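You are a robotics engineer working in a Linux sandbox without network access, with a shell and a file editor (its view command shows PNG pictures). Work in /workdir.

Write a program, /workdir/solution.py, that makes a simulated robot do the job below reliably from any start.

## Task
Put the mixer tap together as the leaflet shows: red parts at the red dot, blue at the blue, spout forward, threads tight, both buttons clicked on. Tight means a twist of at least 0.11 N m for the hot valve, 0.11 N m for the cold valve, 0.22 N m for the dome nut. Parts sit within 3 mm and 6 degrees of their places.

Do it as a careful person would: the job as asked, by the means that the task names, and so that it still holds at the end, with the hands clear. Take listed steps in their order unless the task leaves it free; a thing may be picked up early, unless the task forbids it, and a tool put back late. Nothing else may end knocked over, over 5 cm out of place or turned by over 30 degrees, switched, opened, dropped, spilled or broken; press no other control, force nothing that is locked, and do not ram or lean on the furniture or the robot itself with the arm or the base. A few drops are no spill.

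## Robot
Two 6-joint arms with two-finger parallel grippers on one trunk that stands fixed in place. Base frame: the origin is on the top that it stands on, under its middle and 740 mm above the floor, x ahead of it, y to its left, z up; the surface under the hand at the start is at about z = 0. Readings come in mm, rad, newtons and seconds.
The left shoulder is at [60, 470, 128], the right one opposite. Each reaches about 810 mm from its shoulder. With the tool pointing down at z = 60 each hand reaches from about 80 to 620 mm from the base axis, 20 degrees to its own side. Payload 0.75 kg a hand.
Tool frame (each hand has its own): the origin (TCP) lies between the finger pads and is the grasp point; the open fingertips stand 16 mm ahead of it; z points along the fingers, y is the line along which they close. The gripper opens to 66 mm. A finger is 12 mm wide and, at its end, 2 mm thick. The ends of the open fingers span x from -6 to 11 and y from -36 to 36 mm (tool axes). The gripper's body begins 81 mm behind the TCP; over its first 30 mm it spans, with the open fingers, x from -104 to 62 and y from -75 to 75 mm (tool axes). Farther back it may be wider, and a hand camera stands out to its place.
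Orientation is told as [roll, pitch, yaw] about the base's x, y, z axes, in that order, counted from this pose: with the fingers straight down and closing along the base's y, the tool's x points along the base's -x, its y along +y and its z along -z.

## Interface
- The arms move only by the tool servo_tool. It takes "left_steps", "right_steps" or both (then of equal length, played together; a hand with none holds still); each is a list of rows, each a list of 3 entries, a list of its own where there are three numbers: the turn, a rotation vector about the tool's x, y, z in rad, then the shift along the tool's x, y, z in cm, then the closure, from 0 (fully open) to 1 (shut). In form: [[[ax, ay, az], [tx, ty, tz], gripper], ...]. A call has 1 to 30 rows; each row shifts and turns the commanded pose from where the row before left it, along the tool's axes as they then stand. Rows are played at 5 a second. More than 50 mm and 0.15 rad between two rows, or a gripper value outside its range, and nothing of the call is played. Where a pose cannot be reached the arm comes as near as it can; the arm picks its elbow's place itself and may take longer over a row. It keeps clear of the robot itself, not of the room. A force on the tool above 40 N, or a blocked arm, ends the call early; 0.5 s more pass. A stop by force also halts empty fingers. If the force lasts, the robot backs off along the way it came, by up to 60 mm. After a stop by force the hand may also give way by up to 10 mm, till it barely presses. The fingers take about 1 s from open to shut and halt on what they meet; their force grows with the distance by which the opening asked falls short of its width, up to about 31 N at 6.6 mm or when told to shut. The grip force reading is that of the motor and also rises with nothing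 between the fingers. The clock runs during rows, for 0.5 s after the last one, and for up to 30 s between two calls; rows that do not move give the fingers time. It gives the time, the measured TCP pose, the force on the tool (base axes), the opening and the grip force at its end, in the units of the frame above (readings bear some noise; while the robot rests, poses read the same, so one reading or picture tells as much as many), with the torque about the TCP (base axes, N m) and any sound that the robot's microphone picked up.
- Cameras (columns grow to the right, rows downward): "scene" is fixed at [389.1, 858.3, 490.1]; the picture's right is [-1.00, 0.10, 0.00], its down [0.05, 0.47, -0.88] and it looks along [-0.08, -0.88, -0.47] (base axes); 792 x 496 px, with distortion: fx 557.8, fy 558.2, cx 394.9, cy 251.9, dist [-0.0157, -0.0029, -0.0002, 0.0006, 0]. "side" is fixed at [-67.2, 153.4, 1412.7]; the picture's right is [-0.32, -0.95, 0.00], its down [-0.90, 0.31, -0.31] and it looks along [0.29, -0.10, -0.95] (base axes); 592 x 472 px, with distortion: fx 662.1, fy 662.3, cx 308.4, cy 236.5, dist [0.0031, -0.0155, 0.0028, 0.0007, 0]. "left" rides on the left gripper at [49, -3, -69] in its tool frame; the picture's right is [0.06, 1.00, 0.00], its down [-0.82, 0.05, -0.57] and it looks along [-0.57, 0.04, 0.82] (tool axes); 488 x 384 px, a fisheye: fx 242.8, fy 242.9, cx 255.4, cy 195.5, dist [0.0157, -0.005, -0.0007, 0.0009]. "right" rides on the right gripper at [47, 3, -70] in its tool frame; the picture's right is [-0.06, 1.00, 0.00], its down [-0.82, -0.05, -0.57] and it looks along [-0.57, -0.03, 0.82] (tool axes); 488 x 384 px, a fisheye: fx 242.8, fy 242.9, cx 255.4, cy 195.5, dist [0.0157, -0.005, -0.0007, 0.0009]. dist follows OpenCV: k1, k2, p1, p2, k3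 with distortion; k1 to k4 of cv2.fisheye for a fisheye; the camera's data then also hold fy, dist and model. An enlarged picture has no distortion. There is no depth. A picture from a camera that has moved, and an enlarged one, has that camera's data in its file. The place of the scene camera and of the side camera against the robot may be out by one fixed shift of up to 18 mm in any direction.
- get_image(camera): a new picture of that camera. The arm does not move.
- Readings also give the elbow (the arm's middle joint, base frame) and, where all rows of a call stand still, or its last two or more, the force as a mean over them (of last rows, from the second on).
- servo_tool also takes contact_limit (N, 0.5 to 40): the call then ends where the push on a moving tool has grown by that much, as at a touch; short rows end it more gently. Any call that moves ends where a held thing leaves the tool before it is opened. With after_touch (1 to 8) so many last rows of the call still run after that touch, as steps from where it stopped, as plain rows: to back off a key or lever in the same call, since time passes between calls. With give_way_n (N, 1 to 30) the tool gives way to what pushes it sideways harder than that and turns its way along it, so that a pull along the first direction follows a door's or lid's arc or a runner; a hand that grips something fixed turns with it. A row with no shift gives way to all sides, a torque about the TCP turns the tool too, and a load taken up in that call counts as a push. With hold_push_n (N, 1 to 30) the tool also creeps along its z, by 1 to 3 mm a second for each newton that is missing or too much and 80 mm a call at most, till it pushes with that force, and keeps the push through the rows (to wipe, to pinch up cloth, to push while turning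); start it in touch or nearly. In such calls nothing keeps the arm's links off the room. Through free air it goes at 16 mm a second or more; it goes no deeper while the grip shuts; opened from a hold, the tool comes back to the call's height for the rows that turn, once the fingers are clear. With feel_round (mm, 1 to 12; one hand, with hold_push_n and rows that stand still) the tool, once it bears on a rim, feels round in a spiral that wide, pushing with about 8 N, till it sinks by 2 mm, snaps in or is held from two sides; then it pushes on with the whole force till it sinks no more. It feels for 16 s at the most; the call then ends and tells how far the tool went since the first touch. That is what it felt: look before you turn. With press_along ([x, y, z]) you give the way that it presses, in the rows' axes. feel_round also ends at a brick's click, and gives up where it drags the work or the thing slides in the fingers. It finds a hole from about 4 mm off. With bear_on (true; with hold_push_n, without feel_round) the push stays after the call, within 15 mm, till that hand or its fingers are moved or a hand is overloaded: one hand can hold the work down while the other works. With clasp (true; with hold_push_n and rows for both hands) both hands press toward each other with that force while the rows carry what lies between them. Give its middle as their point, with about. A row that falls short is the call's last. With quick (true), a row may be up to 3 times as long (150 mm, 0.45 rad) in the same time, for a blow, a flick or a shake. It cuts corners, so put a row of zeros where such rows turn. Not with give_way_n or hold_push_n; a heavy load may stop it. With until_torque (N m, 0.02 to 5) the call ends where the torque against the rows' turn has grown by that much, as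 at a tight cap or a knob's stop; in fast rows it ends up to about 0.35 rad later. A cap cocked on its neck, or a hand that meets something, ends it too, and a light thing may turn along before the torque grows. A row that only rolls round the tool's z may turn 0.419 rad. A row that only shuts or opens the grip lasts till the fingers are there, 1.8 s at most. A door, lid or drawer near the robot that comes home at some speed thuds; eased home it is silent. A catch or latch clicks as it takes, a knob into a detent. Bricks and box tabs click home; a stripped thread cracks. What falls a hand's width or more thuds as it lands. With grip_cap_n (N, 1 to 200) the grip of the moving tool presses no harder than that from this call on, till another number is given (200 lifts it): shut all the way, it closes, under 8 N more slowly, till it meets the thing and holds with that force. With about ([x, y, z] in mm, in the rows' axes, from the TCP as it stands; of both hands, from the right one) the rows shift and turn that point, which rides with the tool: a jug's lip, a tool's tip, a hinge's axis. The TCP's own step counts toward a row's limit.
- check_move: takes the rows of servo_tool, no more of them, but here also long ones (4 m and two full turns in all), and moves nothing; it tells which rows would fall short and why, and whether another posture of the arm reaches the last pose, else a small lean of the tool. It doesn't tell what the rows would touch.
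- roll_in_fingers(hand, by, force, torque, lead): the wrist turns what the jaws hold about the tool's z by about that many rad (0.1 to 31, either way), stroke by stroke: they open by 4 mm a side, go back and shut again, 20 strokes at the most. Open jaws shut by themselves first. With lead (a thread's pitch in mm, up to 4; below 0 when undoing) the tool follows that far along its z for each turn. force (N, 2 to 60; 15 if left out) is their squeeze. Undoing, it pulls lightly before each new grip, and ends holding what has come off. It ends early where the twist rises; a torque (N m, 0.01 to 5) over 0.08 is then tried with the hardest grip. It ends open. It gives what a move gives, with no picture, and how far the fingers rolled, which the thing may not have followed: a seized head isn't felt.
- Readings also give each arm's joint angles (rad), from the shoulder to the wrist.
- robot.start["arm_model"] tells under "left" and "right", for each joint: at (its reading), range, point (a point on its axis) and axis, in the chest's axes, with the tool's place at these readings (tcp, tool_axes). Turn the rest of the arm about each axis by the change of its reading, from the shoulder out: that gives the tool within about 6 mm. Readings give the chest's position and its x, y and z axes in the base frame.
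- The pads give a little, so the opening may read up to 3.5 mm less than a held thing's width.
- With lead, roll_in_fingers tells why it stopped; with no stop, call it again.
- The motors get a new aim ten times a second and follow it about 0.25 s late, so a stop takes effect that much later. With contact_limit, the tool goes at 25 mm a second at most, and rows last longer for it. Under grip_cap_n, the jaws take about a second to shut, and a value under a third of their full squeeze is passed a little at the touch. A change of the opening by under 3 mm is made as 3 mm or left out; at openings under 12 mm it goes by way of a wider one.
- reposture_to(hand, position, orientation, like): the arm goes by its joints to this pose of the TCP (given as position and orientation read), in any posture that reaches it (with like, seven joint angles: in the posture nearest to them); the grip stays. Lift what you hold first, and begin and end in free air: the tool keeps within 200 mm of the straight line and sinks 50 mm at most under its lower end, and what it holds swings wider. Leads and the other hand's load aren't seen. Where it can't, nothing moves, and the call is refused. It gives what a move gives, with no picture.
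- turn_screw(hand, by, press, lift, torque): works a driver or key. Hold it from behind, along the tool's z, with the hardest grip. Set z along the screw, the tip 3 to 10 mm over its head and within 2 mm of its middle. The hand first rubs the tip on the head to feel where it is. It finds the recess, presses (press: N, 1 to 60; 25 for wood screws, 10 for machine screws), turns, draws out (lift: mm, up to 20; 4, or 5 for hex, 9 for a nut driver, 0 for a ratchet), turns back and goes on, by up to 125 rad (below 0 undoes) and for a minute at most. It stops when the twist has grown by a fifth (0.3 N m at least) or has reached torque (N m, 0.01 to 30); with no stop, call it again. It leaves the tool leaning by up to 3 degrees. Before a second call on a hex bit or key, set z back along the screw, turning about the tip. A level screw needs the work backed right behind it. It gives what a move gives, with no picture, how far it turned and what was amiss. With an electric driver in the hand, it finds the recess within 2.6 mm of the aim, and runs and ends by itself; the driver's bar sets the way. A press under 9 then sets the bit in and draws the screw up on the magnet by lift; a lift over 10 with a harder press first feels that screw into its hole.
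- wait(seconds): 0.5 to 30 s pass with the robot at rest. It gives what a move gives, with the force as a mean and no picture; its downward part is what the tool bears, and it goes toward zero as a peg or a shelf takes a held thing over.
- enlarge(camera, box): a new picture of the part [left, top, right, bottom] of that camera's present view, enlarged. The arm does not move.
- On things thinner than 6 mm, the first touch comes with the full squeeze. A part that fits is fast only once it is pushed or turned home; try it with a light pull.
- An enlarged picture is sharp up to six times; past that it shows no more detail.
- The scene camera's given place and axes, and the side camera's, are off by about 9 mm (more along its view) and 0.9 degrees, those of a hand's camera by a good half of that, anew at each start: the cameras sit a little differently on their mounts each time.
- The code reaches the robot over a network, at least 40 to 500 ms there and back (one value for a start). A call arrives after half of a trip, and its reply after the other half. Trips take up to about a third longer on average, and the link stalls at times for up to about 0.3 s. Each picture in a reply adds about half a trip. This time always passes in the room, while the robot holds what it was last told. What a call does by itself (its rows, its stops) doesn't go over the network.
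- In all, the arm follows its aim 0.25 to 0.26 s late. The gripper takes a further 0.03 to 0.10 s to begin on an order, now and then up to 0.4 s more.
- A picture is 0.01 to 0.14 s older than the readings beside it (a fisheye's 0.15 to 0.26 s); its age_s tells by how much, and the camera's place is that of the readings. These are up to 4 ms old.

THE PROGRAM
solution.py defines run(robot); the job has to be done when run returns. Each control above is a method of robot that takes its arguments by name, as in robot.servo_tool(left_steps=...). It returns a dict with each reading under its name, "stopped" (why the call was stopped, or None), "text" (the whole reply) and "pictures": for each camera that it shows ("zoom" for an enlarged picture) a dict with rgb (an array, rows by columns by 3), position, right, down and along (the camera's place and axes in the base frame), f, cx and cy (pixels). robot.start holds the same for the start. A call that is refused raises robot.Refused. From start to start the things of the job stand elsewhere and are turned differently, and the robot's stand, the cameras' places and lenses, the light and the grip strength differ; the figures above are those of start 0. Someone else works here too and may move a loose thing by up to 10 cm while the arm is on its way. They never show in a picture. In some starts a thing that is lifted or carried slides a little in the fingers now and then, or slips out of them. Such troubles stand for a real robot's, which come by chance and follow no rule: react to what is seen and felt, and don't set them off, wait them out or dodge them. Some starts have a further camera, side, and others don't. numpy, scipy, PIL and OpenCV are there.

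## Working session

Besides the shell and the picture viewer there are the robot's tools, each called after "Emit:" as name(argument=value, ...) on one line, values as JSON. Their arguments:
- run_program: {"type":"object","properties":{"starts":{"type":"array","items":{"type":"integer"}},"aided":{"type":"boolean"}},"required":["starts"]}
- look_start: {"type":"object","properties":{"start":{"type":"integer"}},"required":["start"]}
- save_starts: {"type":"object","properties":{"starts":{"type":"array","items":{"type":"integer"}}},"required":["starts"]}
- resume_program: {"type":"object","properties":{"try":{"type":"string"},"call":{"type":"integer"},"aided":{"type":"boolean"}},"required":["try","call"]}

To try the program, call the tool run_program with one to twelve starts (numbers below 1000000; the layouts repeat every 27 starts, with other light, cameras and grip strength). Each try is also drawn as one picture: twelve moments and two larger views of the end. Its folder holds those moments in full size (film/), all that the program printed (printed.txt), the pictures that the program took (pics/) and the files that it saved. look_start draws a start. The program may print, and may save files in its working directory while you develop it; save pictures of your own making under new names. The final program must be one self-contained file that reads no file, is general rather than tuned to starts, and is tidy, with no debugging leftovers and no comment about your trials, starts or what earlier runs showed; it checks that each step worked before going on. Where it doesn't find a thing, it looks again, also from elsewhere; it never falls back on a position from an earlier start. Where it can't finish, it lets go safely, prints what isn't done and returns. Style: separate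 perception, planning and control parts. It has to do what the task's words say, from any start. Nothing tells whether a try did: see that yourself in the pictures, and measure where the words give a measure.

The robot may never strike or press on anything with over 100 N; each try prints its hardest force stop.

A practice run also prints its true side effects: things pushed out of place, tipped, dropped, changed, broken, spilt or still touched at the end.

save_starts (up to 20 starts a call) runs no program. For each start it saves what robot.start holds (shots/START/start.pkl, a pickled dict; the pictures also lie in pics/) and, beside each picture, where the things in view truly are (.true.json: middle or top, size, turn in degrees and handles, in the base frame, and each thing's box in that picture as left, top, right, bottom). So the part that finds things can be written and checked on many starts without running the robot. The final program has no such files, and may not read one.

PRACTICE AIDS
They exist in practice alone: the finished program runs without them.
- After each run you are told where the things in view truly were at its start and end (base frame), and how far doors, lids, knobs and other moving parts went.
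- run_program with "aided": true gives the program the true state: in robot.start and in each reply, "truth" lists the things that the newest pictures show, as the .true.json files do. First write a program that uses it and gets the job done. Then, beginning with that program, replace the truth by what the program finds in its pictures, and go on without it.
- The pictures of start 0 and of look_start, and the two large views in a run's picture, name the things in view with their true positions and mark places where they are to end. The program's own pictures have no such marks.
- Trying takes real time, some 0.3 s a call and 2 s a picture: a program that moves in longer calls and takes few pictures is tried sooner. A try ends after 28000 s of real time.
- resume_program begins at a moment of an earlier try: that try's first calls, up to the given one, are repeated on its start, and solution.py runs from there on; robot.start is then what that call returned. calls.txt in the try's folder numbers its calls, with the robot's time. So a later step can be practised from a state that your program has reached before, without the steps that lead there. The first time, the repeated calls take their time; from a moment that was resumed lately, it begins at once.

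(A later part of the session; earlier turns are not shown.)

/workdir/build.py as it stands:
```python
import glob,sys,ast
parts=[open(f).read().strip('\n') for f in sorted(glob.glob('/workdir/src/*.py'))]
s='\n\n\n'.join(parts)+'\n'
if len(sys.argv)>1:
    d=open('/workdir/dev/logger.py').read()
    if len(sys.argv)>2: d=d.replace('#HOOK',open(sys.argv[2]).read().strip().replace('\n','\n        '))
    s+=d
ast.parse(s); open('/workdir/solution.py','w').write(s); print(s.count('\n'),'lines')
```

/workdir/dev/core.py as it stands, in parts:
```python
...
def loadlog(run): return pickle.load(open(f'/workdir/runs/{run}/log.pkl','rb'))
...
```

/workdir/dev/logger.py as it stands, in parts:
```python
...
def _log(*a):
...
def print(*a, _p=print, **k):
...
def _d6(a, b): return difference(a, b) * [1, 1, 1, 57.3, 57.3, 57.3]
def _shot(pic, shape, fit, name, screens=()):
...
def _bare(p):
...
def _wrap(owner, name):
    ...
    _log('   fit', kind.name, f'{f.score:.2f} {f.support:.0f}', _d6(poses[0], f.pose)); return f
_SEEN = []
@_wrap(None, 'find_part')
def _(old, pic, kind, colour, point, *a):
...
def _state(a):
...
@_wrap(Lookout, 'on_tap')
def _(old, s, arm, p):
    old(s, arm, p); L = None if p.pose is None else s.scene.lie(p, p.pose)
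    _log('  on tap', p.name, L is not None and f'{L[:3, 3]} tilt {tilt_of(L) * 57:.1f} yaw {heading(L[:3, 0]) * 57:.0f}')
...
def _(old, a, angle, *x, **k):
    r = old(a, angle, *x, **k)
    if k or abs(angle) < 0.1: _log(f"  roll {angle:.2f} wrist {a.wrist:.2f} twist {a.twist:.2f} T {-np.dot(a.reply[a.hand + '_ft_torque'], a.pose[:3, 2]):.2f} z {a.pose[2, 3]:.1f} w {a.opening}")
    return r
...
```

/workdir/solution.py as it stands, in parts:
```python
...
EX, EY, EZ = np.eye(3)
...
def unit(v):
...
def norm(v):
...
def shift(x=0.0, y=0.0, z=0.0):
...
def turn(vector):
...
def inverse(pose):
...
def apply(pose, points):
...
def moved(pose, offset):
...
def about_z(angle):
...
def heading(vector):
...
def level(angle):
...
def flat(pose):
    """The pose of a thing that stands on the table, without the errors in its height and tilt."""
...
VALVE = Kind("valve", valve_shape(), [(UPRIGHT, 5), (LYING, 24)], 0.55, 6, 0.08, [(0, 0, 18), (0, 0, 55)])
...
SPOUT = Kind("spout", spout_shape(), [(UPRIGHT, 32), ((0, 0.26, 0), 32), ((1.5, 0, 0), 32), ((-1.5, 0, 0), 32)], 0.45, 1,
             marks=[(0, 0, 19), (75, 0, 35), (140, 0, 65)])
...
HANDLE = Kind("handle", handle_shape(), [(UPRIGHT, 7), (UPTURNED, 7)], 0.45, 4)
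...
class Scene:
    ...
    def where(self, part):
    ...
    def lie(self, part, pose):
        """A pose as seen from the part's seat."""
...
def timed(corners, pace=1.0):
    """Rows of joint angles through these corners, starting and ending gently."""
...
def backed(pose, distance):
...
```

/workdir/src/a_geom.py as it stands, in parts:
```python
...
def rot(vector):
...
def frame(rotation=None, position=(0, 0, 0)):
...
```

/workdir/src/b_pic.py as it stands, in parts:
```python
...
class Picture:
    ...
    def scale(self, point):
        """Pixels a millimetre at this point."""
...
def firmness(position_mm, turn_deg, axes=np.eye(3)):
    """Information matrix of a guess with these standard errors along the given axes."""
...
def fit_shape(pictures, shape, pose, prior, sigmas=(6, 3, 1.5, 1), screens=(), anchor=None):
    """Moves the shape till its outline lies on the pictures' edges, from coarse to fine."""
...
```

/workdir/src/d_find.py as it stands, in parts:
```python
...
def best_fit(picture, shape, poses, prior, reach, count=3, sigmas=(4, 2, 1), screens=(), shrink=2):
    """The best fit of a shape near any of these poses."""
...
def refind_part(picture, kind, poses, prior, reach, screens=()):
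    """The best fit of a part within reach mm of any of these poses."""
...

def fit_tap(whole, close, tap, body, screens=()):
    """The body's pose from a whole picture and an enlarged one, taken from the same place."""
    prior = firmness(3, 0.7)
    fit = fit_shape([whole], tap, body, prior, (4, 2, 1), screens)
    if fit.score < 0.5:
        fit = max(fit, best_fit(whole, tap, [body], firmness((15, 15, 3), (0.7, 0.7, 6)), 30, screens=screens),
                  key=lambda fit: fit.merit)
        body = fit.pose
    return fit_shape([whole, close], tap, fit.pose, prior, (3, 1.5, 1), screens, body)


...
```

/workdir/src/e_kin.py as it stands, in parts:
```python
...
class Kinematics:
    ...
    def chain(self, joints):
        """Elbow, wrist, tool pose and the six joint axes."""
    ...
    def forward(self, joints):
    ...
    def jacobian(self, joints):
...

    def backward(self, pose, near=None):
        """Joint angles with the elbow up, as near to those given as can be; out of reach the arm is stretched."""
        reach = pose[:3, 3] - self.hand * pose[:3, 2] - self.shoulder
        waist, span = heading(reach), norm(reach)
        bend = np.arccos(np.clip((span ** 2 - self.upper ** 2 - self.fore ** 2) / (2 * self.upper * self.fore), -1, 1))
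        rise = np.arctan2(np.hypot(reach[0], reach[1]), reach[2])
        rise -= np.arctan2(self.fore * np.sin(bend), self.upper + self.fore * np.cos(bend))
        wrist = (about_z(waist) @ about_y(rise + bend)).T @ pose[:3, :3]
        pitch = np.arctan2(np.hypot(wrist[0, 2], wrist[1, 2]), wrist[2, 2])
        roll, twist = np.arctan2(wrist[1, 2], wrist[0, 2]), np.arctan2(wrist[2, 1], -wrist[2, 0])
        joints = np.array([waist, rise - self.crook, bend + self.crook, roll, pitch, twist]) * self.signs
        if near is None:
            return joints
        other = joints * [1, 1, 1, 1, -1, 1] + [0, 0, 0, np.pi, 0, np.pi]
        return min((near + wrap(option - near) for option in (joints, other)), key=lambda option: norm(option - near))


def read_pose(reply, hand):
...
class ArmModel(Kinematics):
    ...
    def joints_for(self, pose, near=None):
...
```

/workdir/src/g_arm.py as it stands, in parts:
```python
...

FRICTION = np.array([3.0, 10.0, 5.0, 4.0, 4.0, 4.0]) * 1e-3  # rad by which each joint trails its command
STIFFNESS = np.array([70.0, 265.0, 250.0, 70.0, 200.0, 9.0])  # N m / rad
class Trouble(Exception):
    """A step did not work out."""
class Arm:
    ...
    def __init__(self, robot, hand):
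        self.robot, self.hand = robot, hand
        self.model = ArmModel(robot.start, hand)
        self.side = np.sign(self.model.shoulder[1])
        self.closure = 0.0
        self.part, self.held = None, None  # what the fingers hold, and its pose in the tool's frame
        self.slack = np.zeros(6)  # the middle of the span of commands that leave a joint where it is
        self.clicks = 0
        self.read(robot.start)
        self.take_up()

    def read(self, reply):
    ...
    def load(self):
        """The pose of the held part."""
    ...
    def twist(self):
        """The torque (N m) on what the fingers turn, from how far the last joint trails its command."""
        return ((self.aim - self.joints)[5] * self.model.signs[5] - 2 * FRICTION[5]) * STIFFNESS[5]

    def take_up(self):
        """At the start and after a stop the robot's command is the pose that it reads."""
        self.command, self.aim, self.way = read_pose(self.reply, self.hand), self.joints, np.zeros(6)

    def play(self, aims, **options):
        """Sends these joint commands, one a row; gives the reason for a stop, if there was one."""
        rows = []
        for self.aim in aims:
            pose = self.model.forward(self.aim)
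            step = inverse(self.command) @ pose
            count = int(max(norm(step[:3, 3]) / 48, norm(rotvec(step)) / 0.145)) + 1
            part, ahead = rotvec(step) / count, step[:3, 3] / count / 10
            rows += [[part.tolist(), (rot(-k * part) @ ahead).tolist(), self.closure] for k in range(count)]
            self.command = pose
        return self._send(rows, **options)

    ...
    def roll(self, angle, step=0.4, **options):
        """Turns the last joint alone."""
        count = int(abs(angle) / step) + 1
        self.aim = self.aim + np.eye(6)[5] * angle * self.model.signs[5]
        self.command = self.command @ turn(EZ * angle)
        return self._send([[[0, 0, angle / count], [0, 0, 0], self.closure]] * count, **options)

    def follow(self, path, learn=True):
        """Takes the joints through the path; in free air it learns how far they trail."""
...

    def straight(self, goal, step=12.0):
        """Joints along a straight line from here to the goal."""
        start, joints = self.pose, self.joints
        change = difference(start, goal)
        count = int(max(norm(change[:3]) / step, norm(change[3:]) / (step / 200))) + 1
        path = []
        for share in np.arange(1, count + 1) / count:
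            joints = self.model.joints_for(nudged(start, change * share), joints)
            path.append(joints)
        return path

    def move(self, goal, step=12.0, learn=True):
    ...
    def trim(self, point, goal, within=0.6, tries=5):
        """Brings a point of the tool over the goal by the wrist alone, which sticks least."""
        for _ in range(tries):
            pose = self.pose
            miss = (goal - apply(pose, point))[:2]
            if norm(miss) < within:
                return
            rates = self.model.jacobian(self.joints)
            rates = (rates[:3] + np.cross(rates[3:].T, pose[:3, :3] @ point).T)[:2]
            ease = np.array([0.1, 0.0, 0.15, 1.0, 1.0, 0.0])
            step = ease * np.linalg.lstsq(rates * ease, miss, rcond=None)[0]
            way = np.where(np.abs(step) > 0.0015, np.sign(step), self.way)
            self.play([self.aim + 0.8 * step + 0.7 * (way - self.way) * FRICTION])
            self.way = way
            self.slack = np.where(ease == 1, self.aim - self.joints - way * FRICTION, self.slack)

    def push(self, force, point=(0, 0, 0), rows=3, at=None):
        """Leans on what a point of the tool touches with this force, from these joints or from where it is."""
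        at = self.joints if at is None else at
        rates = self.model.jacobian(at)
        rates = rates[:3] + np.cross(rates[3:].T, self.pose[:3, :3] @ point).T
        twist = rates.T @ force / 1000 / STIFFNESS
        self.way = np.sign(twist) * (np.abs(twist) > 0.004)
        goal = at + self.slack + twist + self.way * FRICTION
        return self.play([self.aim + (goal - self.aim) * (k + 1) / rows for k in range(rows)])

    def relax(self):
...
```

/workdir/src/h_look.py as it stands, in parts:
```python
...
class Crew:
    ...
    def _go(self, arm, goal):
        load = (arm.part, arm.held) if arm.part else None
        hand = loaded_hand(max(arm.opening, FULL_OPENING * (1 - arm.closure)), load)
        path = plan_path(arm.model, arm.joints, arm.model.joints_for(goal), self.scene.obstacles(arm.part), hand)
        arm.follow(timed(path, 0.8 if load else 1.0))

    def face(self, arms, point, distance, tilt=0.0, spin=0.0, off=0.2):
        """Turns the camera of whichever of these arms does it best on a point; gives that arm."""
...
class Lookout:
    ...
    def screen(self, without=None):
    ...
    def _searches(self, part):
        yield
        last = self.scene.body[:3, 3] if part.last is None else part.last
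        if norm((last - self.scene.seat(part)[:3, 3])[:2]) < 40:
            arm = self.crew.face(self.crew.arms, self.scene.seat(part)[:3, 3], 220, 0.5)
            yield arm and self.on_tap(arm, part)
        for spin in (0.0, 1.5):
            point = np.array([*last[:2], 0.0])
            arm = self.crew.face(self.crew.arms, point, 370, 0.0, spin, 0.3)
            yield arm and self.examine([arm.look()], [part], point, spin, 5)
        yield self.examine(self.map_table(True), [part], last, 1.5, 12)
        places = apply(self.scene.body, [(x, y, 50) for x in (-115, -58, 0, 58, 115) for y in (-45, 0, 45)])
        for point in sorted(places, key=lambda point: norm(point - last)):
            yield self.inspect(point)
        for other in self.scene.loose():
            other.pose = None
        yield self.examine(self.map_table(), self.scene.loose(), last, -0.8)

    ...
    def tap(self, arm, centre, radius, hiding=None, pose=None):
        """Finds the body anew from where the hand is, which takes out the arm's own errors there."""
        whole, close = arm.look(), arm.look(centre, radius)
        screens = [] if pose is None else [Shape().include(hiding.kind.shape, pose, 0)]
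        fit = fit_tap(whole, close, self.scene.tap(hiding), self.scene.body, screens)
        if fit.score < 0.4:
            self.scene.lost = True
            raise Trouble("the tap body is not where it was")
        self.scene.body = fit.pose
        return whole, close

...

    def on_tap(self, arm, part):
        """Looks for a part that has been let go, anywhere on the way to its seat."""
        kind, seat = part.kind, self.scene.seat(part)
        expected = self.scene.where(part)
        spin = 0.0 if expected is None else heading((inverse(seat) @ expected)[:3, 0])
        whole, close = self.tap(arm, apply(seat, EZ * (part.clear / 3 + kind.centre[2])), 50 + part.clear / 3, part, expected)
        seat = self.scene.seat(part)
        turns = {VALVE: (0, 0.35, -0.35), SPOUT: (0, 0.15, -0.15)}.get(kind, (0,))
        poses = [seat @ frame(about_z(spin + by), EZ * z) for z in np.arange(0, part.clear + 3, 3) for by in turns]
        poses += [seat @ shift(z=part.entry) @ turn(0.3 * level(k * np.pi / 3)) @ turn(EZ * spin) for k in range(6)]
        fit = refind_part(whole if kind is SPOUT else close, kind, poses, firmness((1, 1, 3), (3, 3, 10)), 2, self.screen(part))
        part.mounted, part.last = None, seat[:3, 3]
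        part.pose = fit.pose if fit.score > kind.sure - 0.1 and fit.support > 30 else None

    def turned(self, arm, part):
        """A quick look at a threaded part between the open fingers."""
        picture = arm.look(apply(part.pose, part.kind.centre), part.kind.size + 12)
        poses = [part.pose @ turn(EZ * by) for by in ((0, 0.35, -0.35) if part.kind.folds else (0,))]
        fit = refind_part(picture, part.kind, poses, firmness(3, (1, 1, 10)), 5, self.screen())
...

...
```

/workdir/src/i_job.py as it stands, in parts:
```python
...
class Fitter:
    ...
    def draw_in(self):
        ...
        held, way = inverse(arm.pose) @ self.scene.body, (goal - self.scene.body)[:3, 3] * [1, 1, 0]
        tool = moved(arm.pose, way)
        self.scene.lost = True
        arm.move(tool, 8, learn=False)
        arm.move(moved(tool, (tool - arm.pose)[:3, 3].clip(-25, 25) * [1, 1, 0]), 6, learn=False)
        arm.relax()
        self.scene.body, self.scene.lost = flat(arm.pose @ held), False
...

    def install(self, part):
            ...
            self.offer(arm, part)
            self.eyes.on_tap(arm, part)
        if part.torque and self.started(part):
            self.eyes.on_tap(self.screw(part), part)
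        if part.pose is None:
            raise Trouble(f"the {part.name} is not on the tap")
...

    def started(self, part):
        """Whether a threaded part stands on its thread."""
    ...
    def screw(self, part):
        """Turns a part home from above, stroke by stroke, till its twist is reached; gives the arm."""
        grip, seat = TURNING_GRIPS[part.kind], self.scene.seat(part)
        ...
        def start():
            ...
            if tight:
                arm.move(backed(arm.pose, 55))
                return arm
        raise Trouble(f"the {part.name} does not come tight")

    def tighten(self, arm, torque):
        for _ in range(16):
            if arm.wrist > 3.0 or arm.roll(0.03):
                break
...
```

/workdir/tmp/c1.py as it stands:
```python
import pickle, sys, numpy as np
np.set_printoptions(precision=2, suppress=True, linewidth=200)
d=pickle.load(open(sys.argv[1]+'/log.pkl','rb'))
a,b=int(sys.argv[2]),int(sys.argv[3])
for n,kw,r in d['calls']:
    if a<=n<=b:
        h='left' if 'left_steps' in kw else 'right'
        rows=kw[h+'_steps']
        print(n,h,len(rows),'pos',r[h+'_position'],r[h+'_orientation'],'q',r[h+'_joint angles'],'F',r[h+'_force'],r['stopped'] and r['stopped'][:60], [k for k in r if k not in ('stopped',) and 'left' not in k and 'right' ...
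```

View /workdir/tmp/m.png

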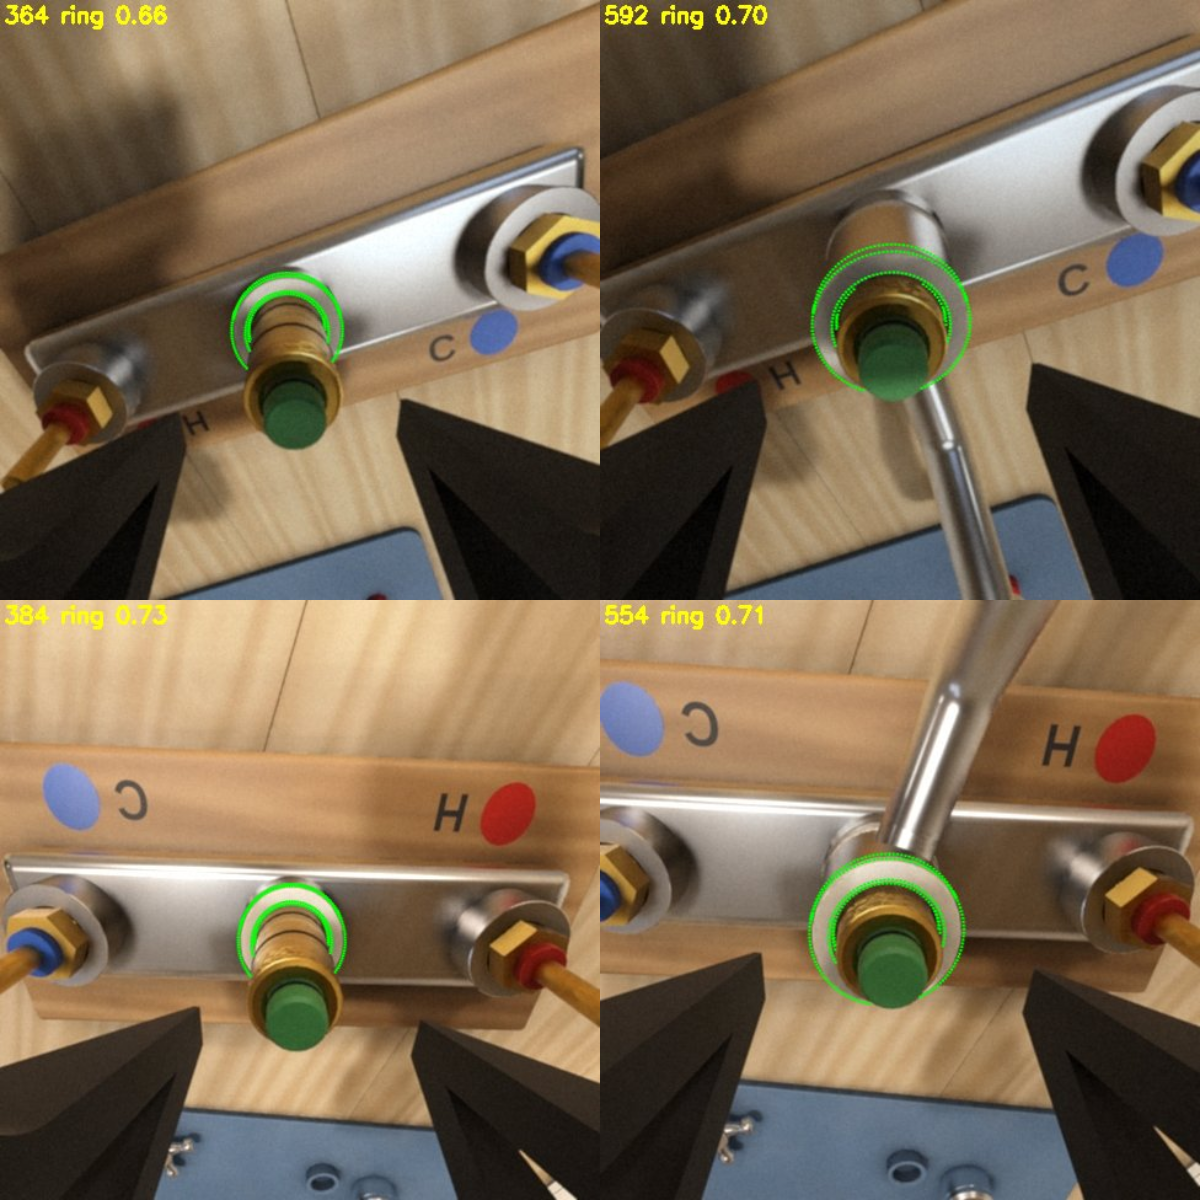

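```bash
cd /workdir; sed -n 15,45p runs/025_start10/log.txt | cut -c1-170; python tmp/c1.py runs/025_start10 72 84 | cut -c1-200; sed -n 22,47p runs/025_start19/log.txt | cut -c1-170; python tmp/c1.py runs/025_start19 86 96 | cut -c1-200
```

```text
[72 166s]    tap 0.76 494 [ 0.5 -1.9  1.1  0.1 -0.1  0.2] at [352.5  -0.6   1.1]
[76 172s]   trim [-0.6  0.9] l w58.1 F[0.5, -1.2, 2.3]
[78 174s]   grip 0 l w41.3 F[-1.2, 2.6, 4.4]
[78 174s]   closed off by [ 1.1 -1.6 -0.5 -0.3  0.3  0.1]
[79 178s] STOPPED stopped in row 17 (left hand): the arm was blocked; the commanded pose is now the measured one
[79 178s] PRINT Trying again: stopped in row 17 (left hand): the arm was blocked; the commanded pose is now the measured one
[79 178s] == recover real 169
[81 181s]   grip 51 l w51.1 F[-0.9, 1.3, -1.2]
[84 186s] == draw_in real 176
[87 189s]    tap 0.75 520 [ 1.9  0.8  0.6  0.3 -0.   0.1] at [308.8  13.6   0.6]
[90 193s]   trim [0.1 0.3] l w58.1 F[1.1, -2.7, 2.3]
[92 196s]   grip 0 l w41.3 F[-2.0, 3.9, 3.3]
[92 196s]   closed off by [-0.   0.7 -0.8  0.4  0.1 -0.1]
[97 207s]   grip 54 l w54.2 F[0.7, -1.3, -0.3]
[100 209s]    tap 0.76 517 [-1.1 -2.4  0.8  0.3 -0.1 -3.7] at [255.5 -18.8   0.8]
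[100 209s] ===== install hot valve real 198
[100 209s]  pick hot valve left at [309.4 344.9  20.7] tilt 89 hold (26, 6) lean -45 open 40
[103 219s]    fit valve 0.86 262 [-1.6  1.  -1.7 -0.4  0.2 -0.1]
[107 223s]   trim [0.7 0.5] l w40.2 F[2.1, 0.7, -3.0]
[109 226s]   grip 0 l w24.1 F[-0.2, 0.9, 3.8]
[109 226s]   closed off by [ 1.5 -1.3 -0.1  0.2 -0.3 -0.1]
[110 228s] STOPPED stopped in row 5 (left hand): the held thing left the tool; the commanded pose is now the measured o
[110 228s] PRINT Trying again: stopped in row 5 (left hand): the held thing left the tool; the commanded pose is now the measured one
[110 228s] == recover real 210
[112 231s]   grip 10 l w10.1 F[2.3, -0.1, -0.1]
[113 232s] ===== install hot valve real 213
[113 232s] == locate hot valve [303.1 346.5  50.7]
[117 240s] inspect [320.9 370.   20. ] -> ('hot valve', array([308.1, 353.7,  20.3]), 89) ['valve 0.83 248', 'shroud 0.38 116', 'nut 0.33 109']
[117 240s]  pick hot valve left at [308.1 353.7  20.3] tilt 89 hold (26, 6) lean -45 open 40
[119 246s]    fit valve 0.86 264 [-1.   0.4 -1.2 -0.4  0.2 -0.1]
[123 250s]   trim [ 1. -0.] l w39.9 F[-1.4, 0.1, 1.7]
73 left 6 pos [350.4, -1.5, 100.8] [-0.007, -0.173, -1.129] q [1.009, 0.62, 0.0, 1.086, 0.03, 1.267, -0.129] F [0.6, -0.1, 1.8] None []
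74 left 1 pos [349.8, 1.4, 97.2] [-0.004, -0.154, -1.122] q [1.009, 0.625, 0.0, 1.087, 0.023, 1.278, -0.12] F [-2.5, 6.2, -0.7] None []
75 left 1 pos [350.1, 1.0, 96.4] [-0.004, -0.154, -1.124] q [1.009, 0.627, 0.0, 1.087, 0.021, 1.276, -0.12] F [-3.6, 5.7, -0.1] None []
76 left 1 pos [351.5, -0.5, 96.5] [0.0, -0.164, -1.124] q [1.009, 0.627, 0.0, 1.087, 0.019, 1.265, -0.12] F [0.5, -1.2, 2.3] None []
77 left 2 pos [354.0, -3.1, 82.3] [-0.012, -0.168, -1.122] q [1.004, 0.649, 0.0, 1.096, 0.035, 1.234, -0.129] F [0.2, -0.9, 2.1] None []
78 left 1 pos [353.4, -3.9, 82.0] [-0.017, -0.169, -1.122] q [1.004, 0.649, 0.0, 1.096, 0.038, 1.232, -0.131] F [-1.2, 2.6, 4.4] None []
79 left 17 pos [305.8, 16.8, 77.8] [0.024, -0.176, -1.005] q [1.087, 0.496, 0.0, 1.379, -0.044, 1.096, 0.101] F [-4.1, 3.4, -2.2] stopped in row 17 (left hand): the arm was blocked; the comm ['stops s
80 left 2 pos [305.9, 16.8, 77.8] [0.022, -0.175, -1.005] q [1.087, 0.496, 0.0, 1.377, -0.042, 1.098, 0.099] F [-6.3, 8.7, -2.3] None ['stops so far']
81 left 1 pos [306.2, 17.3, 77.8] [0.023, -0.173, -1.004] q [1.087, 0.496, 0.0, 1.377, -0.042, 1.1, 0.099] F [-0.9, 1.3, -1.2] None ['stops so far']
82 left 4 pos [306.6, 23.9, 118.3] [0.026, -0.167, -1.009] q [1.08, 0.443, 0.0, 1.323, -0.04, 1.21, 0.086] F [0.6, -0.9, -4.7] None ['stops so far']
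83 left 15 pos [299.5, 53.0, 315.7] [-0.005, -0.101, -1.019] q [1.049, 0.557, 0.0, 0.44, 0.003, 2.046, 0.03] F [-4.6, 8.7, -7.3] None ['stops so far']
[85 187s]    tap 0.72 581 [ 0.8  0.8  0.6  0.4 -0.1  0.1] at [333.   36.2   0.6]
[89 191s]   trim [ 0.5 -0.7] l w58.1 F[-3.0, 5.7, -0.3]
[91 194s]   grip 0 l w41.3 F[-3.7, 4.4, 1.5]
[91 194s]   closed off by [-0.2 -1.1 -2.1 -0.2 -0.1  0.3]
[92 197s] STOPPED stopped in row 14 (left hand): the arm was blocked; the commanded pose is now the measured one
[92 197s] PRINT Trying again: stopped in row 14 (left hand): the arm was blocked; the commanded pose is now the measured one
[92 197s] == recover real 191
[94 199s]   grip 52 l w51.9 F[2.6, -5.5, 2.0]
[97 204s] == draw_in real 198
[100 207s]    tap 0.69 551 [-0.1 -0.2  0.3  0.5  0.  -0. ] at [299.1  36.8   0.3]
[104 212s]   trim [ 0.4 -0.2] l w58.1 F[-2.6, 3.1, 0.7]
[106 215s]   grip 0 l w41.7 F[-0.7, 1.2, 5.4]
[106 215s]   closed off by [-0.6  0.1 -0.6 -0.3  0.   0.1]
[111 225s]   grip 54 l w54.2 F[1.1, -2.8, -0.2]
[114 227s]    tap 0.39 311 [-4.   1.1  0.4  0.7  0.9 -2.7] at [255.   12.4   0.4]
[114 227s] PRINT Trying again: the tap body is not where it was
[114 227s] == recover real 218
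[116 230s]   grip 54 l w54.2 F[0.5, -1.6, -0.3]
[119 233s] == draw_in real 223
[122 236s]    tap 0.70 571 [ 0.1 -0.4  0.2  0.4 -0.   0.1] at [256.7  11.8   0.2]
[124 240s]   trim [ 0.7 -0.3] l w58.1 F[0.2, 0.1, 0.3]
[126 242s]   grip 0 l w41.7 F[2.8, -9.3, 1.8]
[126 242s]   closed off by [-0.7 -0.1 -3.2 -0.2  0.4  0. ]
[131 249s]   grip 54 l w53.8 F[0.8, -1.3, 1.1]
[134 252s]    tap 0.69 550 [-1.4 -0.   0.8  0.4 -0.1 -1.9] at [249.6  18.3   0.8]
[134 252s] ===== install hot valve real 240
86 left 6 pos [338.8, 44.4, 98.6] [0.058, 0.036, -1.056] q [1.014, 0.6, 0.0, 1.117, -0.059, 1.459, -0.037] F [-0.3, -1.8, 2.6] None []
87 left 1 pos [336.7, 45.8, 94.4] [0.051, 0.044, -1.053] q [1.014, 0.6, 0.0, 1.131, -0.054, 1.452, -0.033] F [0.7, 0.4, 1.5] None []
88 left 1 pos [335.9, 45.8, 94.1] [0.047, 0.047, -1.056] q [1.014, 0.602, 0.0, 1.129, -0.049, 1.456, -0.038] F [-5.6, 7.4, -0.9] None []
89 left 1 pos [336.6, 45.6, 94.3] [0.051, 0.045, -1.058] q [1.014, 0.602, 0.0, 1.129, -0.052, 1.454, -0.038] F [-3.0, 5.7, -0.3] None []
90 left 2 pos [337.9, 44.8, 80.5] [0.054, 0.031, -1.052] q [1.014, 0.607, 0.0, 1.168, -0.056, 1.398, -0.03] F [1.5, -2.0, 2.3] None []
91 left 1 pos [336.7, 44.0, 78.3] [0.054, 0.03, -1.051] q [1.016, 0.607, 0.0, 1.175, -0.056, 1.388, -0.026] F [-3.7, 4.4, 1.5] None []
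92 left 14 pos [302.4, 44.9, 76.0] [0.105, 0.009, -0.96] q [1.094, 0.536, 0.0, 1.307, -0.106, 1.323, 0.161] F [-1.6, 1.6, -1.2] stopped in row 14 (left hand): the arm was blocked; the comm ['stops so 
93 left 2 pos [302.4, 45.0, 76.0] [0.105, 0.009, -0.962] q [1.094, 0.536, 0.0, 1.307, -0.106, 1.323, 0.159] F [2.8, -6.2, 2.8] None ['stops so far']
94 left 1 pos [305.6, 46.8, 76.3] [0.104, 0.009, -0.963] q [1.087, 0.536, 0.0, 1.309, -0.106, 1.321, 0.15] F [2.6, -5.5, 2.0] None ['stops so far']
95 left 4 pos [305.9, 48.2, 116.3] [0.108, 0.009, -0.957] q [1.086, 0.501, 0.0, 1.229, -0.106, 1.436, 0.143] F [0.1, -0.4, -3.3] None ['stops so far']
96 left 12 pos [308.5, 71.5, 317.4] [0.04, -0.068, -1.02] q [1.031, 0.522, 0.0, 0.494, -0.047, 2.059, -0.012] F [-3.5, 5.1, -5.6] None ['stops so far']
```

```bash
cd /workdir; cat > tmp/c2.py <<'E'
import sys; sys.path.insert(0,'/workdir/dev')
from core import *
d=loadlog(sys.argv[1]); st=pickle.load(open(f'/workdir/shots/{sys.argv[2]}/start.pkl','rb'))
rng=[int(x) for x in sys.argv[3:]]
cmd={h:read_pose(st,h) for h in ('left','right')}
for n,kw,r in d['calls']:
    h='left' if 'left_steps' in kw else 'right'
    for a,t,g in kw[h+'_steps']: cmd[h]=cmd[h]@frame(rot(np.array(a)),np.array(t)*10)
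    if any(a<=n<=b for a,b in zip(rng[::2],rng[1::2])): print(n,h[0],len(kw[h+'_steps']),'pos',r[h+'_position'],'lead',cmd[h][:3,3]-r[h+'_position'],'F',r[h+'_force'],r['stopped'] and r['stopped'][:50])
    if r['stopped']: cmd[h]=read_pose(r,h)
E
python tmp/c2.py 025_start10 10 78 79 92 96; python tmp/c2.py 025_start19 19 91 92 106 110 126 130; grep -n "draw_in" -A8 runs/025_start2/log.txt | head -12 | cut -c1-150
```

```text
78 l 1 pos [353.4, -3.9, 82.0] lead [ 0.62  2.25 -5.66] F [-1.2, 2.6, 4.4] None
79 l 17 pos [305.8, 16.8, 77.8] lead [-84.24 -30.72   8.74] F [-4.1, 3.4, -2.2] stopped in row 17 (left hand): the arm was blocked
92 l 1 pos [309.7, 10.5, 81.4] lead [-6.24  0.82 -5.43] F [-2.0, 3.9, 3.3] None
93 l 12 pos [282.9, 4.1, 80.5] lead [-68.27 -27.78   7.96] F [12.4, 5.5, -11.5] None
94 l 18 pos [256.0, -21.3, 79.3] lead [-67.17 -24.65  -1.16] F [9.6, 14.9, 0.1] None
95 l 2 pos [255.5, -21.8, 79.4] lead [-4.42  1.99  0.46] F [3.4, -11.2, 5.7] None
96 l 2 pos [255.5, -21.8, 79.4] lead [-4.92  1.49  0.57] F [-0.1, -2.6, 0.1] None
91 l 1 pos [336.7, 44.0, 78.3] lead [ 0.51  2.94 -3.03] F [-3.7, 4.4, 1.5] None
92 l 14 pos [302.4, 44.9, 76.0] lead [-68.84 -28.43   7.  ] F [-1.6, 1.6, -1.2] stopped in row 14 (left hand): the arm was blocked
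106 l 1 pos [302.8, 45.3, 79.5] lead [-5.91 -2.05 -4.73] F [-0.7, 1.2, 5.4] None
107 l 10 pos [286.2, 41.8, 78.8] lead [-57.7  -26.02   5.06] F [14.3, 5.6, 3.6] None
108 l 17 pos [268.2, 21.5, 76.0] lead [-64.34 -29.69   0.93] F [12.3, 11.3, -0.5] None
109 l 2 pos [262.2, 17.3, 75.5] lead [1.8  2.73 1.49] F [3.3, -10.8, 4.6] None
110 l 2 pos [262.2, 17.4, 75.5] lead [-4.22 -1.52  1.01] F [3.2, -8.1, 4.4] None
126 l 1 pos [261.0, 19.7, 76.7] lead [-1.92 -0.45  5.43] F [2.8, -9.3, 1.8] None
127 l 4 pos [259.5, 23.2, 76.6] lead [-30.31  -6.99   2.22] F [15.1, -15.7, -0.1] None
128 l 9 pos [253.9, 26.7, 76.8] lead [-49.81 -14.43   2.05] F [16.7, -5.4, -0.3] None
129 l 2 pos [253.5, 26.3, 76.9] lead [-2.87 -0.36 -1.4 ] F [1.7, -6.3, 6.0] None
130 l 2 pos [253.5, 26.3, 76.9] lead [-3.27 -0.76 -1.3 ] F [1.2, -5.6, 2.7] None
16:[70 145s] == draw_in real 146
17-[73 154s]    tap 0.73 539 [ 0.7 -2.6  0.9 -0.2  0.1  0.1] at [284.2  25.3   0.9]
18-[77 158s]   trim [-0.2 -1.1] l w58.0 F[-1.5, 3.4, 1.9]
19-[79 160s]   grip 0 l w41.2 F[-0.4, -0.5, 6.1]
20-[79 160s]   closed off by [ 0.1 -1.3 -0.7 -0.1 -0.4  0.5]
21-[84 170s]   grip 54 l w54.4 F[-2.4, 3.9, -0.9]
22-[87 172s]    tap 0.75 595 [-3.  -1.2  2.5 -0.1 -0.1 -3.5] at [253.2  15.4   2.5]
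23-[87 172s] ===== install hot valve real 172
24-[87 172s]  pick hot valve left at [329.9 340.3  19. ] tilt 90 hold (26, 6) lean 65 open 40
```

```bash
cd /workdir; ls runs/025_start2/film runs/025_start10/film; python - <<'E'
import cv2
im=cv2.imread('runs/025_start2/film.png'); print(im.shape)
cv2.imwrite('tmp/m.png',im[im.shape[0]*55//100:])
E
```

```text
runs/025_start10/film:
00_0s.png
01_40s.png
02_81s.png
03_128s.png
04_189s.png
05_264s.png
06_374s.png
07_519s.png
08_711s.png
09_835s.png
10_978s.png
11_1141s.png

runs/025_start2/film:
00_0s.png
01_55s.png
02_145s.png
03_227s.png
04_355s.png
05_543s.png
06_843s.png
07_1039s.png
08_1282s.png
09_1585s.png
10_2166s.png
11_2472s.png
(1000, 1280, 3)
```

View /workdir/tmp/m.png

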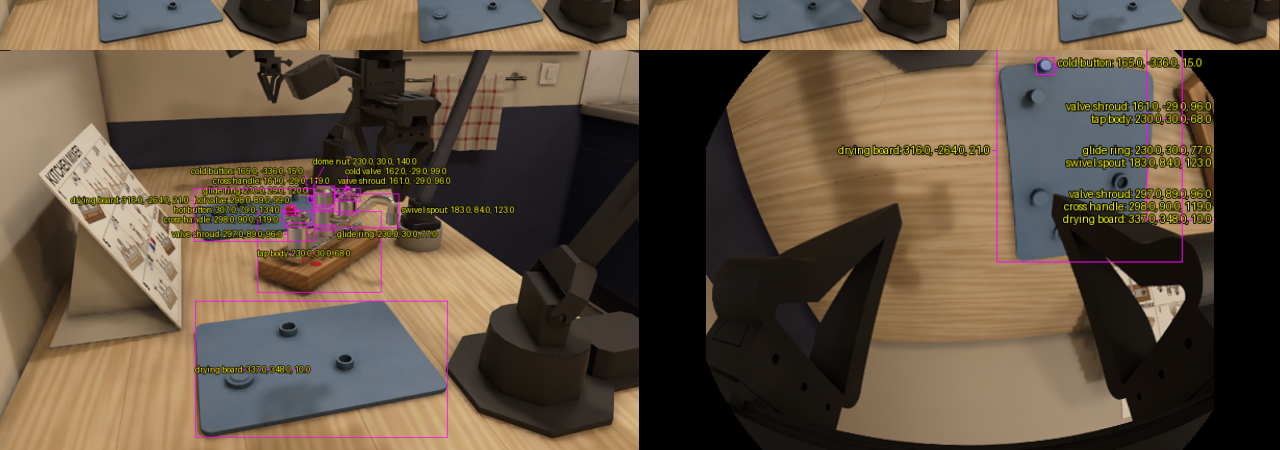

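```bash
cd /workdir; python - <<'E'
import re
def sub(path, old, new):
    s=open(path).read(); assert s.count(old)==1,(path,old[:50],s.count(old)); open(path,'w').write(s.replace(old,new))
sub('src/e_kin.py','''    def backward(self, pose, near=None):''','''    def sag(self, joints):
        """By how much (rad) the arm's weight bends each joint."""
        elbow, wrist, tool, axes = self.chain(joints)
        hand = tool[:3, 3] - wrist
        levers = [0 * EZ, 31 * (elbow - self.shoulder) + 28 * (wrist - self.shoulder), 27 * (wrist - elbow),
                  33 * hand, 15 * hand, 0 * EZ]
        return (np.cross(levers, -EZ) * axes).sum(1) * 1e-6

    def backward(self, pose, near=None):''')
g='src/g_arm.py'
sub(g,'np.array([3.0, 10.0, 5.0, 4.0, 4.0, 4.0])','np.array([2.5, 11.0, 8.0, 3.0, 3.7, 3.0])')
sub(g,'''        self.slack = np.zeros(6)  # the middle of the span of commands that leave a joint where it is
''','''        self.slack = np.zeros(6)  # how far the joints are seen to trail beyond their sag and friction
''')
sub(g,'''        """The torque (N m) on what the fingers turn, from how far the last joint trails its command."""
        return ((self.aim - self.joints)[5] * self.model.signs[5] - 2 * FRICTION[5]) * STIFFNESS[5]
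''','''        """The torque (N m) of the last joint, counted the way that tightens a screw."""
        return -read_pose(self.reply, self.hand)[:3, 2] @ self.reply[self.hand + "_ft_torque"]
''')
sub(g,'''        """At the start and after a stop the robot's command is the pose that it reads."""
        self.command, self.aim, self.way = read_pose(self.reply, self.hand), self.joints, np.zeros(6)

    def play(self, aims, **options):
        """Sends these joint commands, one a row; gives the reason for a stop, if there was one."""
        rows = []
        for self.aim in aims:
            pose = self.model.forward(self.aim)
''','''        """At the start and after a stop the robot's command is the one that holds the arm where it is."""
        self.way = np.zeros(6)
        self.reckon(self.joints + np.eye(6)[5] * self.model.signs[5] * self.twist / STIFFNESS[5])

    def reckon(self, aim):
        """Takes the robot's command, to which all rows are added, to be this aim."""
        self.aim, self.command = aim, self.model.forward(aim - self.model.sag(aim))

    def play(self, aims, **options):
        """Sends these aims of the joints, one a row; gives the reason for a stop, if there was one."""
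        rows = []
        for aim in aims:
            before = self.command
            self.reckon(aim)
''')
sub(g,'''            step = inverse(self.command) @ pose
''','''            step = inverse(before) @ self.command
''')
sub(g,'''            self.command = pose
        return self._send''','''        return self._send''')
sub(g,'''        self.aim = self.aim + np.eye(6)[5] * angle * self.model.signs[5]
        self.command = self.command @ turn(EZ * angle)
''','''        self.reckon(self.aim + np.eye(6)[5] * angle * self.model.signs[5])
''')
sub(g,'''    def straight(self, goal, step=12.0):''','''    def sweep(self, path):
        """A long way through free air; some of what is missed at its end is put down to a misreckoned command."""
        self.slack = np.zeros(6)
        self.follow(path)
        self.reckon(self.aim - 0.4 * self.slack)
        self.slack *= 0.6

    def straight(self, goal, step=12.0):''')
sub(g,'''    def push(self, force, point=(0, 0, 0), rows=3, at=None):
        """Leans on what a point of the tool touches with this force, from these joints or from where it is."""
        at = self.joints if at is None else at
        rates = self.model.jacobian(at)
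        rates = rates[:3] + np.cross(rates[3:].T, self.pose[:3, :3] @ point).T
        twist = rates.T @ force / 1000 / STIFFNESS
        self.way = np.sign(twist) * (np.abs(twist) > 0.004)
        goal = at + self.slack + twist + self.way * FRICTION
        return self.play([self.aim + (goal - self.aim) * (k + 1) / rows for k in range(rows)])
''','''    def lean(self, joints, rows):
        """Aims at these joints, whatever holds the arm back."""
        lead = joints - self.joints
        self.way = np.sign(lead) * (np.abs(lead) > 0.004)
        goal = joints + self.slack + self.way * FRICTION
        return self.play([self.aim + (goal - self.aim) * (k + 1) / rows for k in range(rows)])

    def push(self, force, point=(0, 0, 0), rows=3):
        """Leans on what a point of the tool touches with this force."""
        return self.lean(self.joints + self.rates(point).T @ force / 1000 / STIFFNESS, rows)

    def drag(self, goal):
        """Slides what the fingers hold to the goal. The waist is weak, but its pull tells while the arm rocks to and fro."""
        level_pose = self.pose
        for stroke in range(20):
            way = (goal - self.pose[:3, 3]) * [1, 1, 0]
            if norm(way) < 7:
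                return
            out = unit((self.pose[:3, 3] - self.model.shoulder) * [1, 1, 0])
            across = np.cross(EZ, out)
            lead = out * (np.clip(way @ out, -18, 18) + 15 * (-1) ** stroke) + across * np.clip(3 * way @ across, -52, 52)
            place = (self.pose - level_pose)[:3, 3] * [1, 1, 0] + lead
            if self.lean(self.model.joints_for(moved(level_pose, place + 2 * EZ), self.joints), 4):
                return
''')
sub(g,'''            pose = self.pose
            miss = (goal - apply(pose, point))[:2]
            if norm(miss) < within:
                return
            rates = self.model.jacobian(self.joints)
            rates = (rates[:3] + np.cross(rates[3:].T, pose[:3, :3] @ point).T)[:2]
            ease = np.array([0.1, 0.0, 0.15, 1.0, 1.0, 0.0])
            step = ease * np.linalg.lstsq(rates * ease, miss, rcond=None)[0]
''','''            miss = (goal - apply(self.pose, point))[:2]
            if norm(miss) < within:
                return
            ease = np.array([0.1, 0.0, 0.15, 1.0, 1.0, 0.0])
            step = ease * np.linalg.lstsq(self.rates(point)[:2] * ease, miss, rcond=None)[0]
''')
sub(g,'''    def take_up(self):''','''    def rates(self, point):
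        """How fast a point of the tool moves with each joint."""
        rates = self.model.jacobian(self.joints)
        return rates[:3] + np.cross(rates[3:].T, self.pose[:3, :3] @ point).T

    def take_up(self):''')
h='src/h_look.py'
sub(h,'arm.follow(timed(path, 0.8 if load else 1.0))','arm.sweep(timed(path, 0.8 if load else 1.0))')
sub(h,'if fit.score < 0.4:\n            self.scene.lost','if fit.score < 0.48:\n            self.scene.lost')
s=open(h).read()
a=s.index('    def on_tap(self'); b=s.index('    def turned(self')
s=s[:a]+'''    def on_tap(self, part, spin=0.0):
        """A slanting look for a part that has been let go: on the way to its seat, or else caught on the rim."""
        kind, expected = part.kind, self.scene.where(part)
        middle = apply(self.scene.seat(part), EZ * (part.clear / 3 + kind.centre[2]))
        arm = self.crew.face(self.crew.arms, middle, 200, 0.75, spin, 0.25)
        if arm is None:
            raise Trouble(f"no camera gets a view of the {part.name}")
        yaw = 0.0 if expected is None else heading(self.scene.lie(part, expected)[:3, 0])
        whole, close = self.tap(arm, middle, 45 + part.clear / 3, part, expected)
        picture, screens = whole if kind is SPOUT else close, self.screen(part)
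        seat = self.scene.seat(part) @ turn(EZ * yaw)
        turns = {VALVE: (0, 0.35, -0.35), SPOUT: (0, 0.15, -0.15), HANDLE: (0, 0.5, -0.5)}.get(kind, (0,))
        poses = [seat @ frame(about_z(by), EZ * z) for z in np.arange(0, part.clear + 3, 2) for by in turns]
        fit = slide_part(picture, kind, poses, screens)
        if fit.score < kind.sure:
            poses = [seat @ shift(z=z) @ turn(tilt * level(k * np.pi / 3)) for z in {0, part.entry, part.clear}
                     for tilt, count in ((0, 1), (0.3, 6)) for k in range(count)]
            fit = max(fit, refind_part(picture, kind, poses, firmness(5, 10), 18, screens), key=lambda fit: fit.merit)
        part.mounted, part.last = None, seat[:3, 3]
        part.pose = fit.pose if fit.score > kind.sure - 0.1 and fit.support > 30 else None

'''+s[b:]
open(h,'w').write(s)
sub(h,'''            arm = self.crew.face(self.crew.arms, self.scene.seat(part)[:3, 3], 220, 0.5)
            yield arm and self.on_tap(arm, part)
''','''            yield self.on_tap(part, 1.0)
''')
d='src/d_find.py'
sub(d,'''def fit_tap(whole''','''def slide_part(picture, kind, poses, screens):
    """The best fit of a part that can only slide along and turn about the upright axis of these poses."""
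    sigmas = np.maximum(np.array([1, 0.5, 0.3]) * picture.scale(poses[0][:3, 3]), 1)
    prior = firmness((0.15, 0.15, 3), (1, 1, 10))
    return max((fit_shape([picture], kind.shape, pose, prior, sigmas, screens) for pose in poses), key=lambda fit: fit.merit)


def fit_tap(whole''')
sub(d,'''    if fit.score < 0.5:
        fit = max(fit, best_fit(whole, tap, [body], firmness((15, 15, 3), (0.7, 0.7, 6)), 30, screens=screens),
                  key=lambda fit: fit.merit)
        body = fit.pose
''','''    if fit.score < 0.62:
        poses = [flat(body) @ turn(EZ * by) for by in np.radians([0, -4, 4, -8, 8, -13, 13, -18, 18])]
        wide = best_fit(whole, tap, poses, firmness((15, 15, 2), (0.7, 0.7, 6)), 45, 6, screens=screens)
        if wide.merit > 1.05 * fit.merit:
            fit, body = wide, wide.pose
''')
i='src/i_job.py'
sub(i,'''        tool = moved(arm.pose, way)
        self.scene.lost = True
        arm.move(tool, 8, learn=False)
        arm.move(moved(tool, (tool - arm.pose)[:3, 3].clip(-25, 25) * [1, 1, 0]), 6, learn=False)
''','''        self.scene.lost = True
        arm.drag(arm.pose[:3, 3] + way)
''')
sub(i,'''            self.eyes.on_tap(arm, part)
        if part.torque and self.started(part):
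            self.eyes.on_tap(self.screw(part), part)
''','''            self.eyes.on_tap(part)
        if part.torque and self.started(part):
            self.screw(part)
            self.eyes.on_tap(part)
''')
sub(i,'till its twist is reached; gives the arm.','till its twist is reached.')
sub(i,'''                arm.move(backed(arm.pose, 55))
                return arm
''','''                return arm.move(backed(arm.pose, 55))
''')
sub(i,'''        for _ in range(16):
            if arm.wrist > 3.0 or arm.roll(0.03):''','''        for _ in range(30):
            if arm.wrist > 3.0 or arm.roll(0.015):''')
l='dev/logger.py'
sub(l,'''def _(old, s, arm, p):
    old(s, arm, p); L''','''def _(old, s, p, *a):
    old(s, p, *a); L''')
sub(l,'''_SEEN = []
''','''@_wrap(None, 'slide_part')
def _(old, pic, kind, poses, screens):
    f = old(pic, kind, poses, screens); _shot(pic, kind.shape, f, 'slide ' + kind.name, screens)
    _FITS.append(('slide', _bare(pic), kind.name, poses, [x.__dict__ for x in screens], f.pose))
    _log('   slide', kind.name, f'{f.score:.2f} {f.support:.0f}', _d6(poses[0], f.pose)); return f
@_wrap(Arm, 'sweep')
def _(old, a, path): old(a, path); _log('   sweep', a.hand[0], len(path), 'off', _d6(a.model.tool(path[-1]), a.pose), 'mrad', ((a.joints - path[-1]) * 1000).round())
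@_wrap(Arm, 'lean')
def _(old, a, j, rows):
    r = old(a, j, rows)
    if rows == 4: _log('  drag', a.pose[:3, 3], _state(a))
    return r
_SEEN = []
''')
sub(l,''' twist {a.twist:.2f} T {-np.dot(a.reply[a.hand + '_ft_torque'], a.pose[:3, 2]):.2f} z''',''' twist {a.twist:.2f} z''')
E
grep -n "def firmness" -A8 src/*.py; grep -n "class Fit" -A22 src/b_pic.py; grep -n "def fit_shape" -A45 src/b_pic.py; python build.py dev; python -c "import ast;ast.parse(open('solution.py').read())"
```

```text
src/b_pic.py:150:def firmness(position_mm, turn_deg, axes=np.eye(3)):
src/b_pic.py-151-    """Information matrix of a guess with these standard errors along the given axes."""
src/b_pic.py-152-    both = np.kron(np.eye(2), axes[:3, :3])
src/b_pic.py-153-    return both / np.r_[np.broadcast_to(position_mm, 3), np.radians(np.broadcast_to(turn_deg, 3))] ** 2 @ both.T
src/b_pic.py-154-
src/b_pic.py-155-
src/b_pic.py-156-def fit_shape(pictures, shape, pose, prior, sigmas=(6, 3, 1.5, 1), screens=(), anchor=None):
src/b_pic.py-157-    """Moves the shape till its outline lies on the pictures' edges, from coarse to fine."""
src/b_pic.py-158-    anchor = pose if anchor is None else anchor
141:class Fit:
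142-    """A shape's pose, how much of its outline the pictures bear out, and how firmly they fix it."""
143-
144-    def __init__(self, pose, score=0.0, support=0.0, information=None):
145-        self.pose, self.score, self.support = pose, score, support
146-        self.information = np.zeros((6, 6)) if information is None else information
147-        self.merit = score * support
148-
149-
150-def firmness(position_mm, turn_deg, axes=np.eye(3)):
151-    """Information matrix of a guess with these standard errors along the given axes."""
152-    both = np.kron(np.eye(2), axes[:3, :3])
153-    return both / np.r_[np.broadcast_to(position_mm, 3), np.radians(np.broadcast_to(turn_deg, 3))] ** 2 @ both.T
154-
155-
156-def fit_shape(pictures, shape, pose, prior, sigmas=(6, 3, 1.5, 1), screens=(), anchor=None):
157-    """Moves the shape till its outline lies on the pictures' edges, from coarse to fine."""
158-    anchor = pose if anchor is None else anchor
159-    for sigma in sigmas:
160-        contours = [Contour(picture, shape, pose, screens) for picture in pictures]
161-        contours = [c.search(2.5 * sigma + 1, 0.7 if sigma < 2.5 else 1.2 if sigma < 5 else 2.0)
162-                    for c in contours if len(c.points) > 5]
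163-        if not contours:
156:def fit_shape(pictures, shape, pose, prior, sigmas=(6, 3, 1.5, 1), screens=(), anchor=None):
157-    """Moves the shape till its outline lies on the pictures' edges, from coarse to fine."""
158-    anchor = pose if anchor is None else anchor
159-    for sigma in sigmas:
160-        contours = [Contour(picture, shape, pose, screens) for picture in pictures]
161-        contours = [c.search(2.5 * sigma + 1, 0.7 if sigma < 2.5 else 1.2 if sigma < 5 else 2.0)
162-                    for c in contours if len(c.points) > 5]
163-        if not contours:
164-            return Fit(pose)
165-        for _ in range(4):
166-            information, pull, support, total = np.zeros((6, 6)), np.zeros(6), 0.0, 1e-9
167-            for contour in contours:
168-                gone, rates = contour.misfit(pose)
169-                errors, trust = contour.match(gone, sigma)
170-                weighted = rates.T * (trust * contour.weights / (2 * sigma) ** 2)
171-                information += weighted @ rates
172-                pull += weighted @ errors
173-                support += trust @ contour.weights
174-                total += contour.weights.sum()
175-            pose = nudged(pose, np.linalg.solve(information + prior, pull + prior @ difference(pose, anchor)))
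176-    return Fit(pose, float(support / total), float(support), information)
177-
178-
179-DIRECTIONS = 8
180-
181-
182-def direction_maps(tones):
183-    """For each of eight edge directions, how strongly such an edge shows near each pixel."""
184-    gx, gy = cv2.Sobel(tones, cv2.CV_32F, 1, 0, scale=0.125), cv2.Sobel(tones, cv2.CV_32F, 0, 1, scale=0.125)
185-    add = np.ones((1, 3), np.float32)
186-    xx, yy, xy = (cv2.transform(product, add) for product in (gx * gx, gy * gy, gx * gy))
187-    energy = np.hypot(xx - yy, 2 * xy) + 1e-9
188-    strength = energy / (energy + (0.035 * (tones[..., 0] + DARK)) ** 2)
189-    maps = []
190-    for angle in np.arange(DIRECTIONS) * 2 * np.pi / DIRECTIONS:
191-        agreement = 0.5 + ((xx - yy) * np.float32(np.cos(angle)) + 2 * xy * np.float32(np.sin(angle))) / (2 * energy)
192-        agreement *= agreement
193-        agreement *= agreement
194-        maps.append(cv2.GaussianBlur(strength * agreement * agreement, (0, 0), 0.8))
195-    maps = np.array(maps)
196-    return maps - 0.7 * maps.mean(0)
197-
198-
199-def slide(maps, pixels, normals, weights, reach, most=150):
200-    """Scores of a set of edge samples for every shift within reach."""
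201-    pick = np.linspace(0, len(pixels) - 1, min(most, len(pixels))).astype(int)
2412 lines
```

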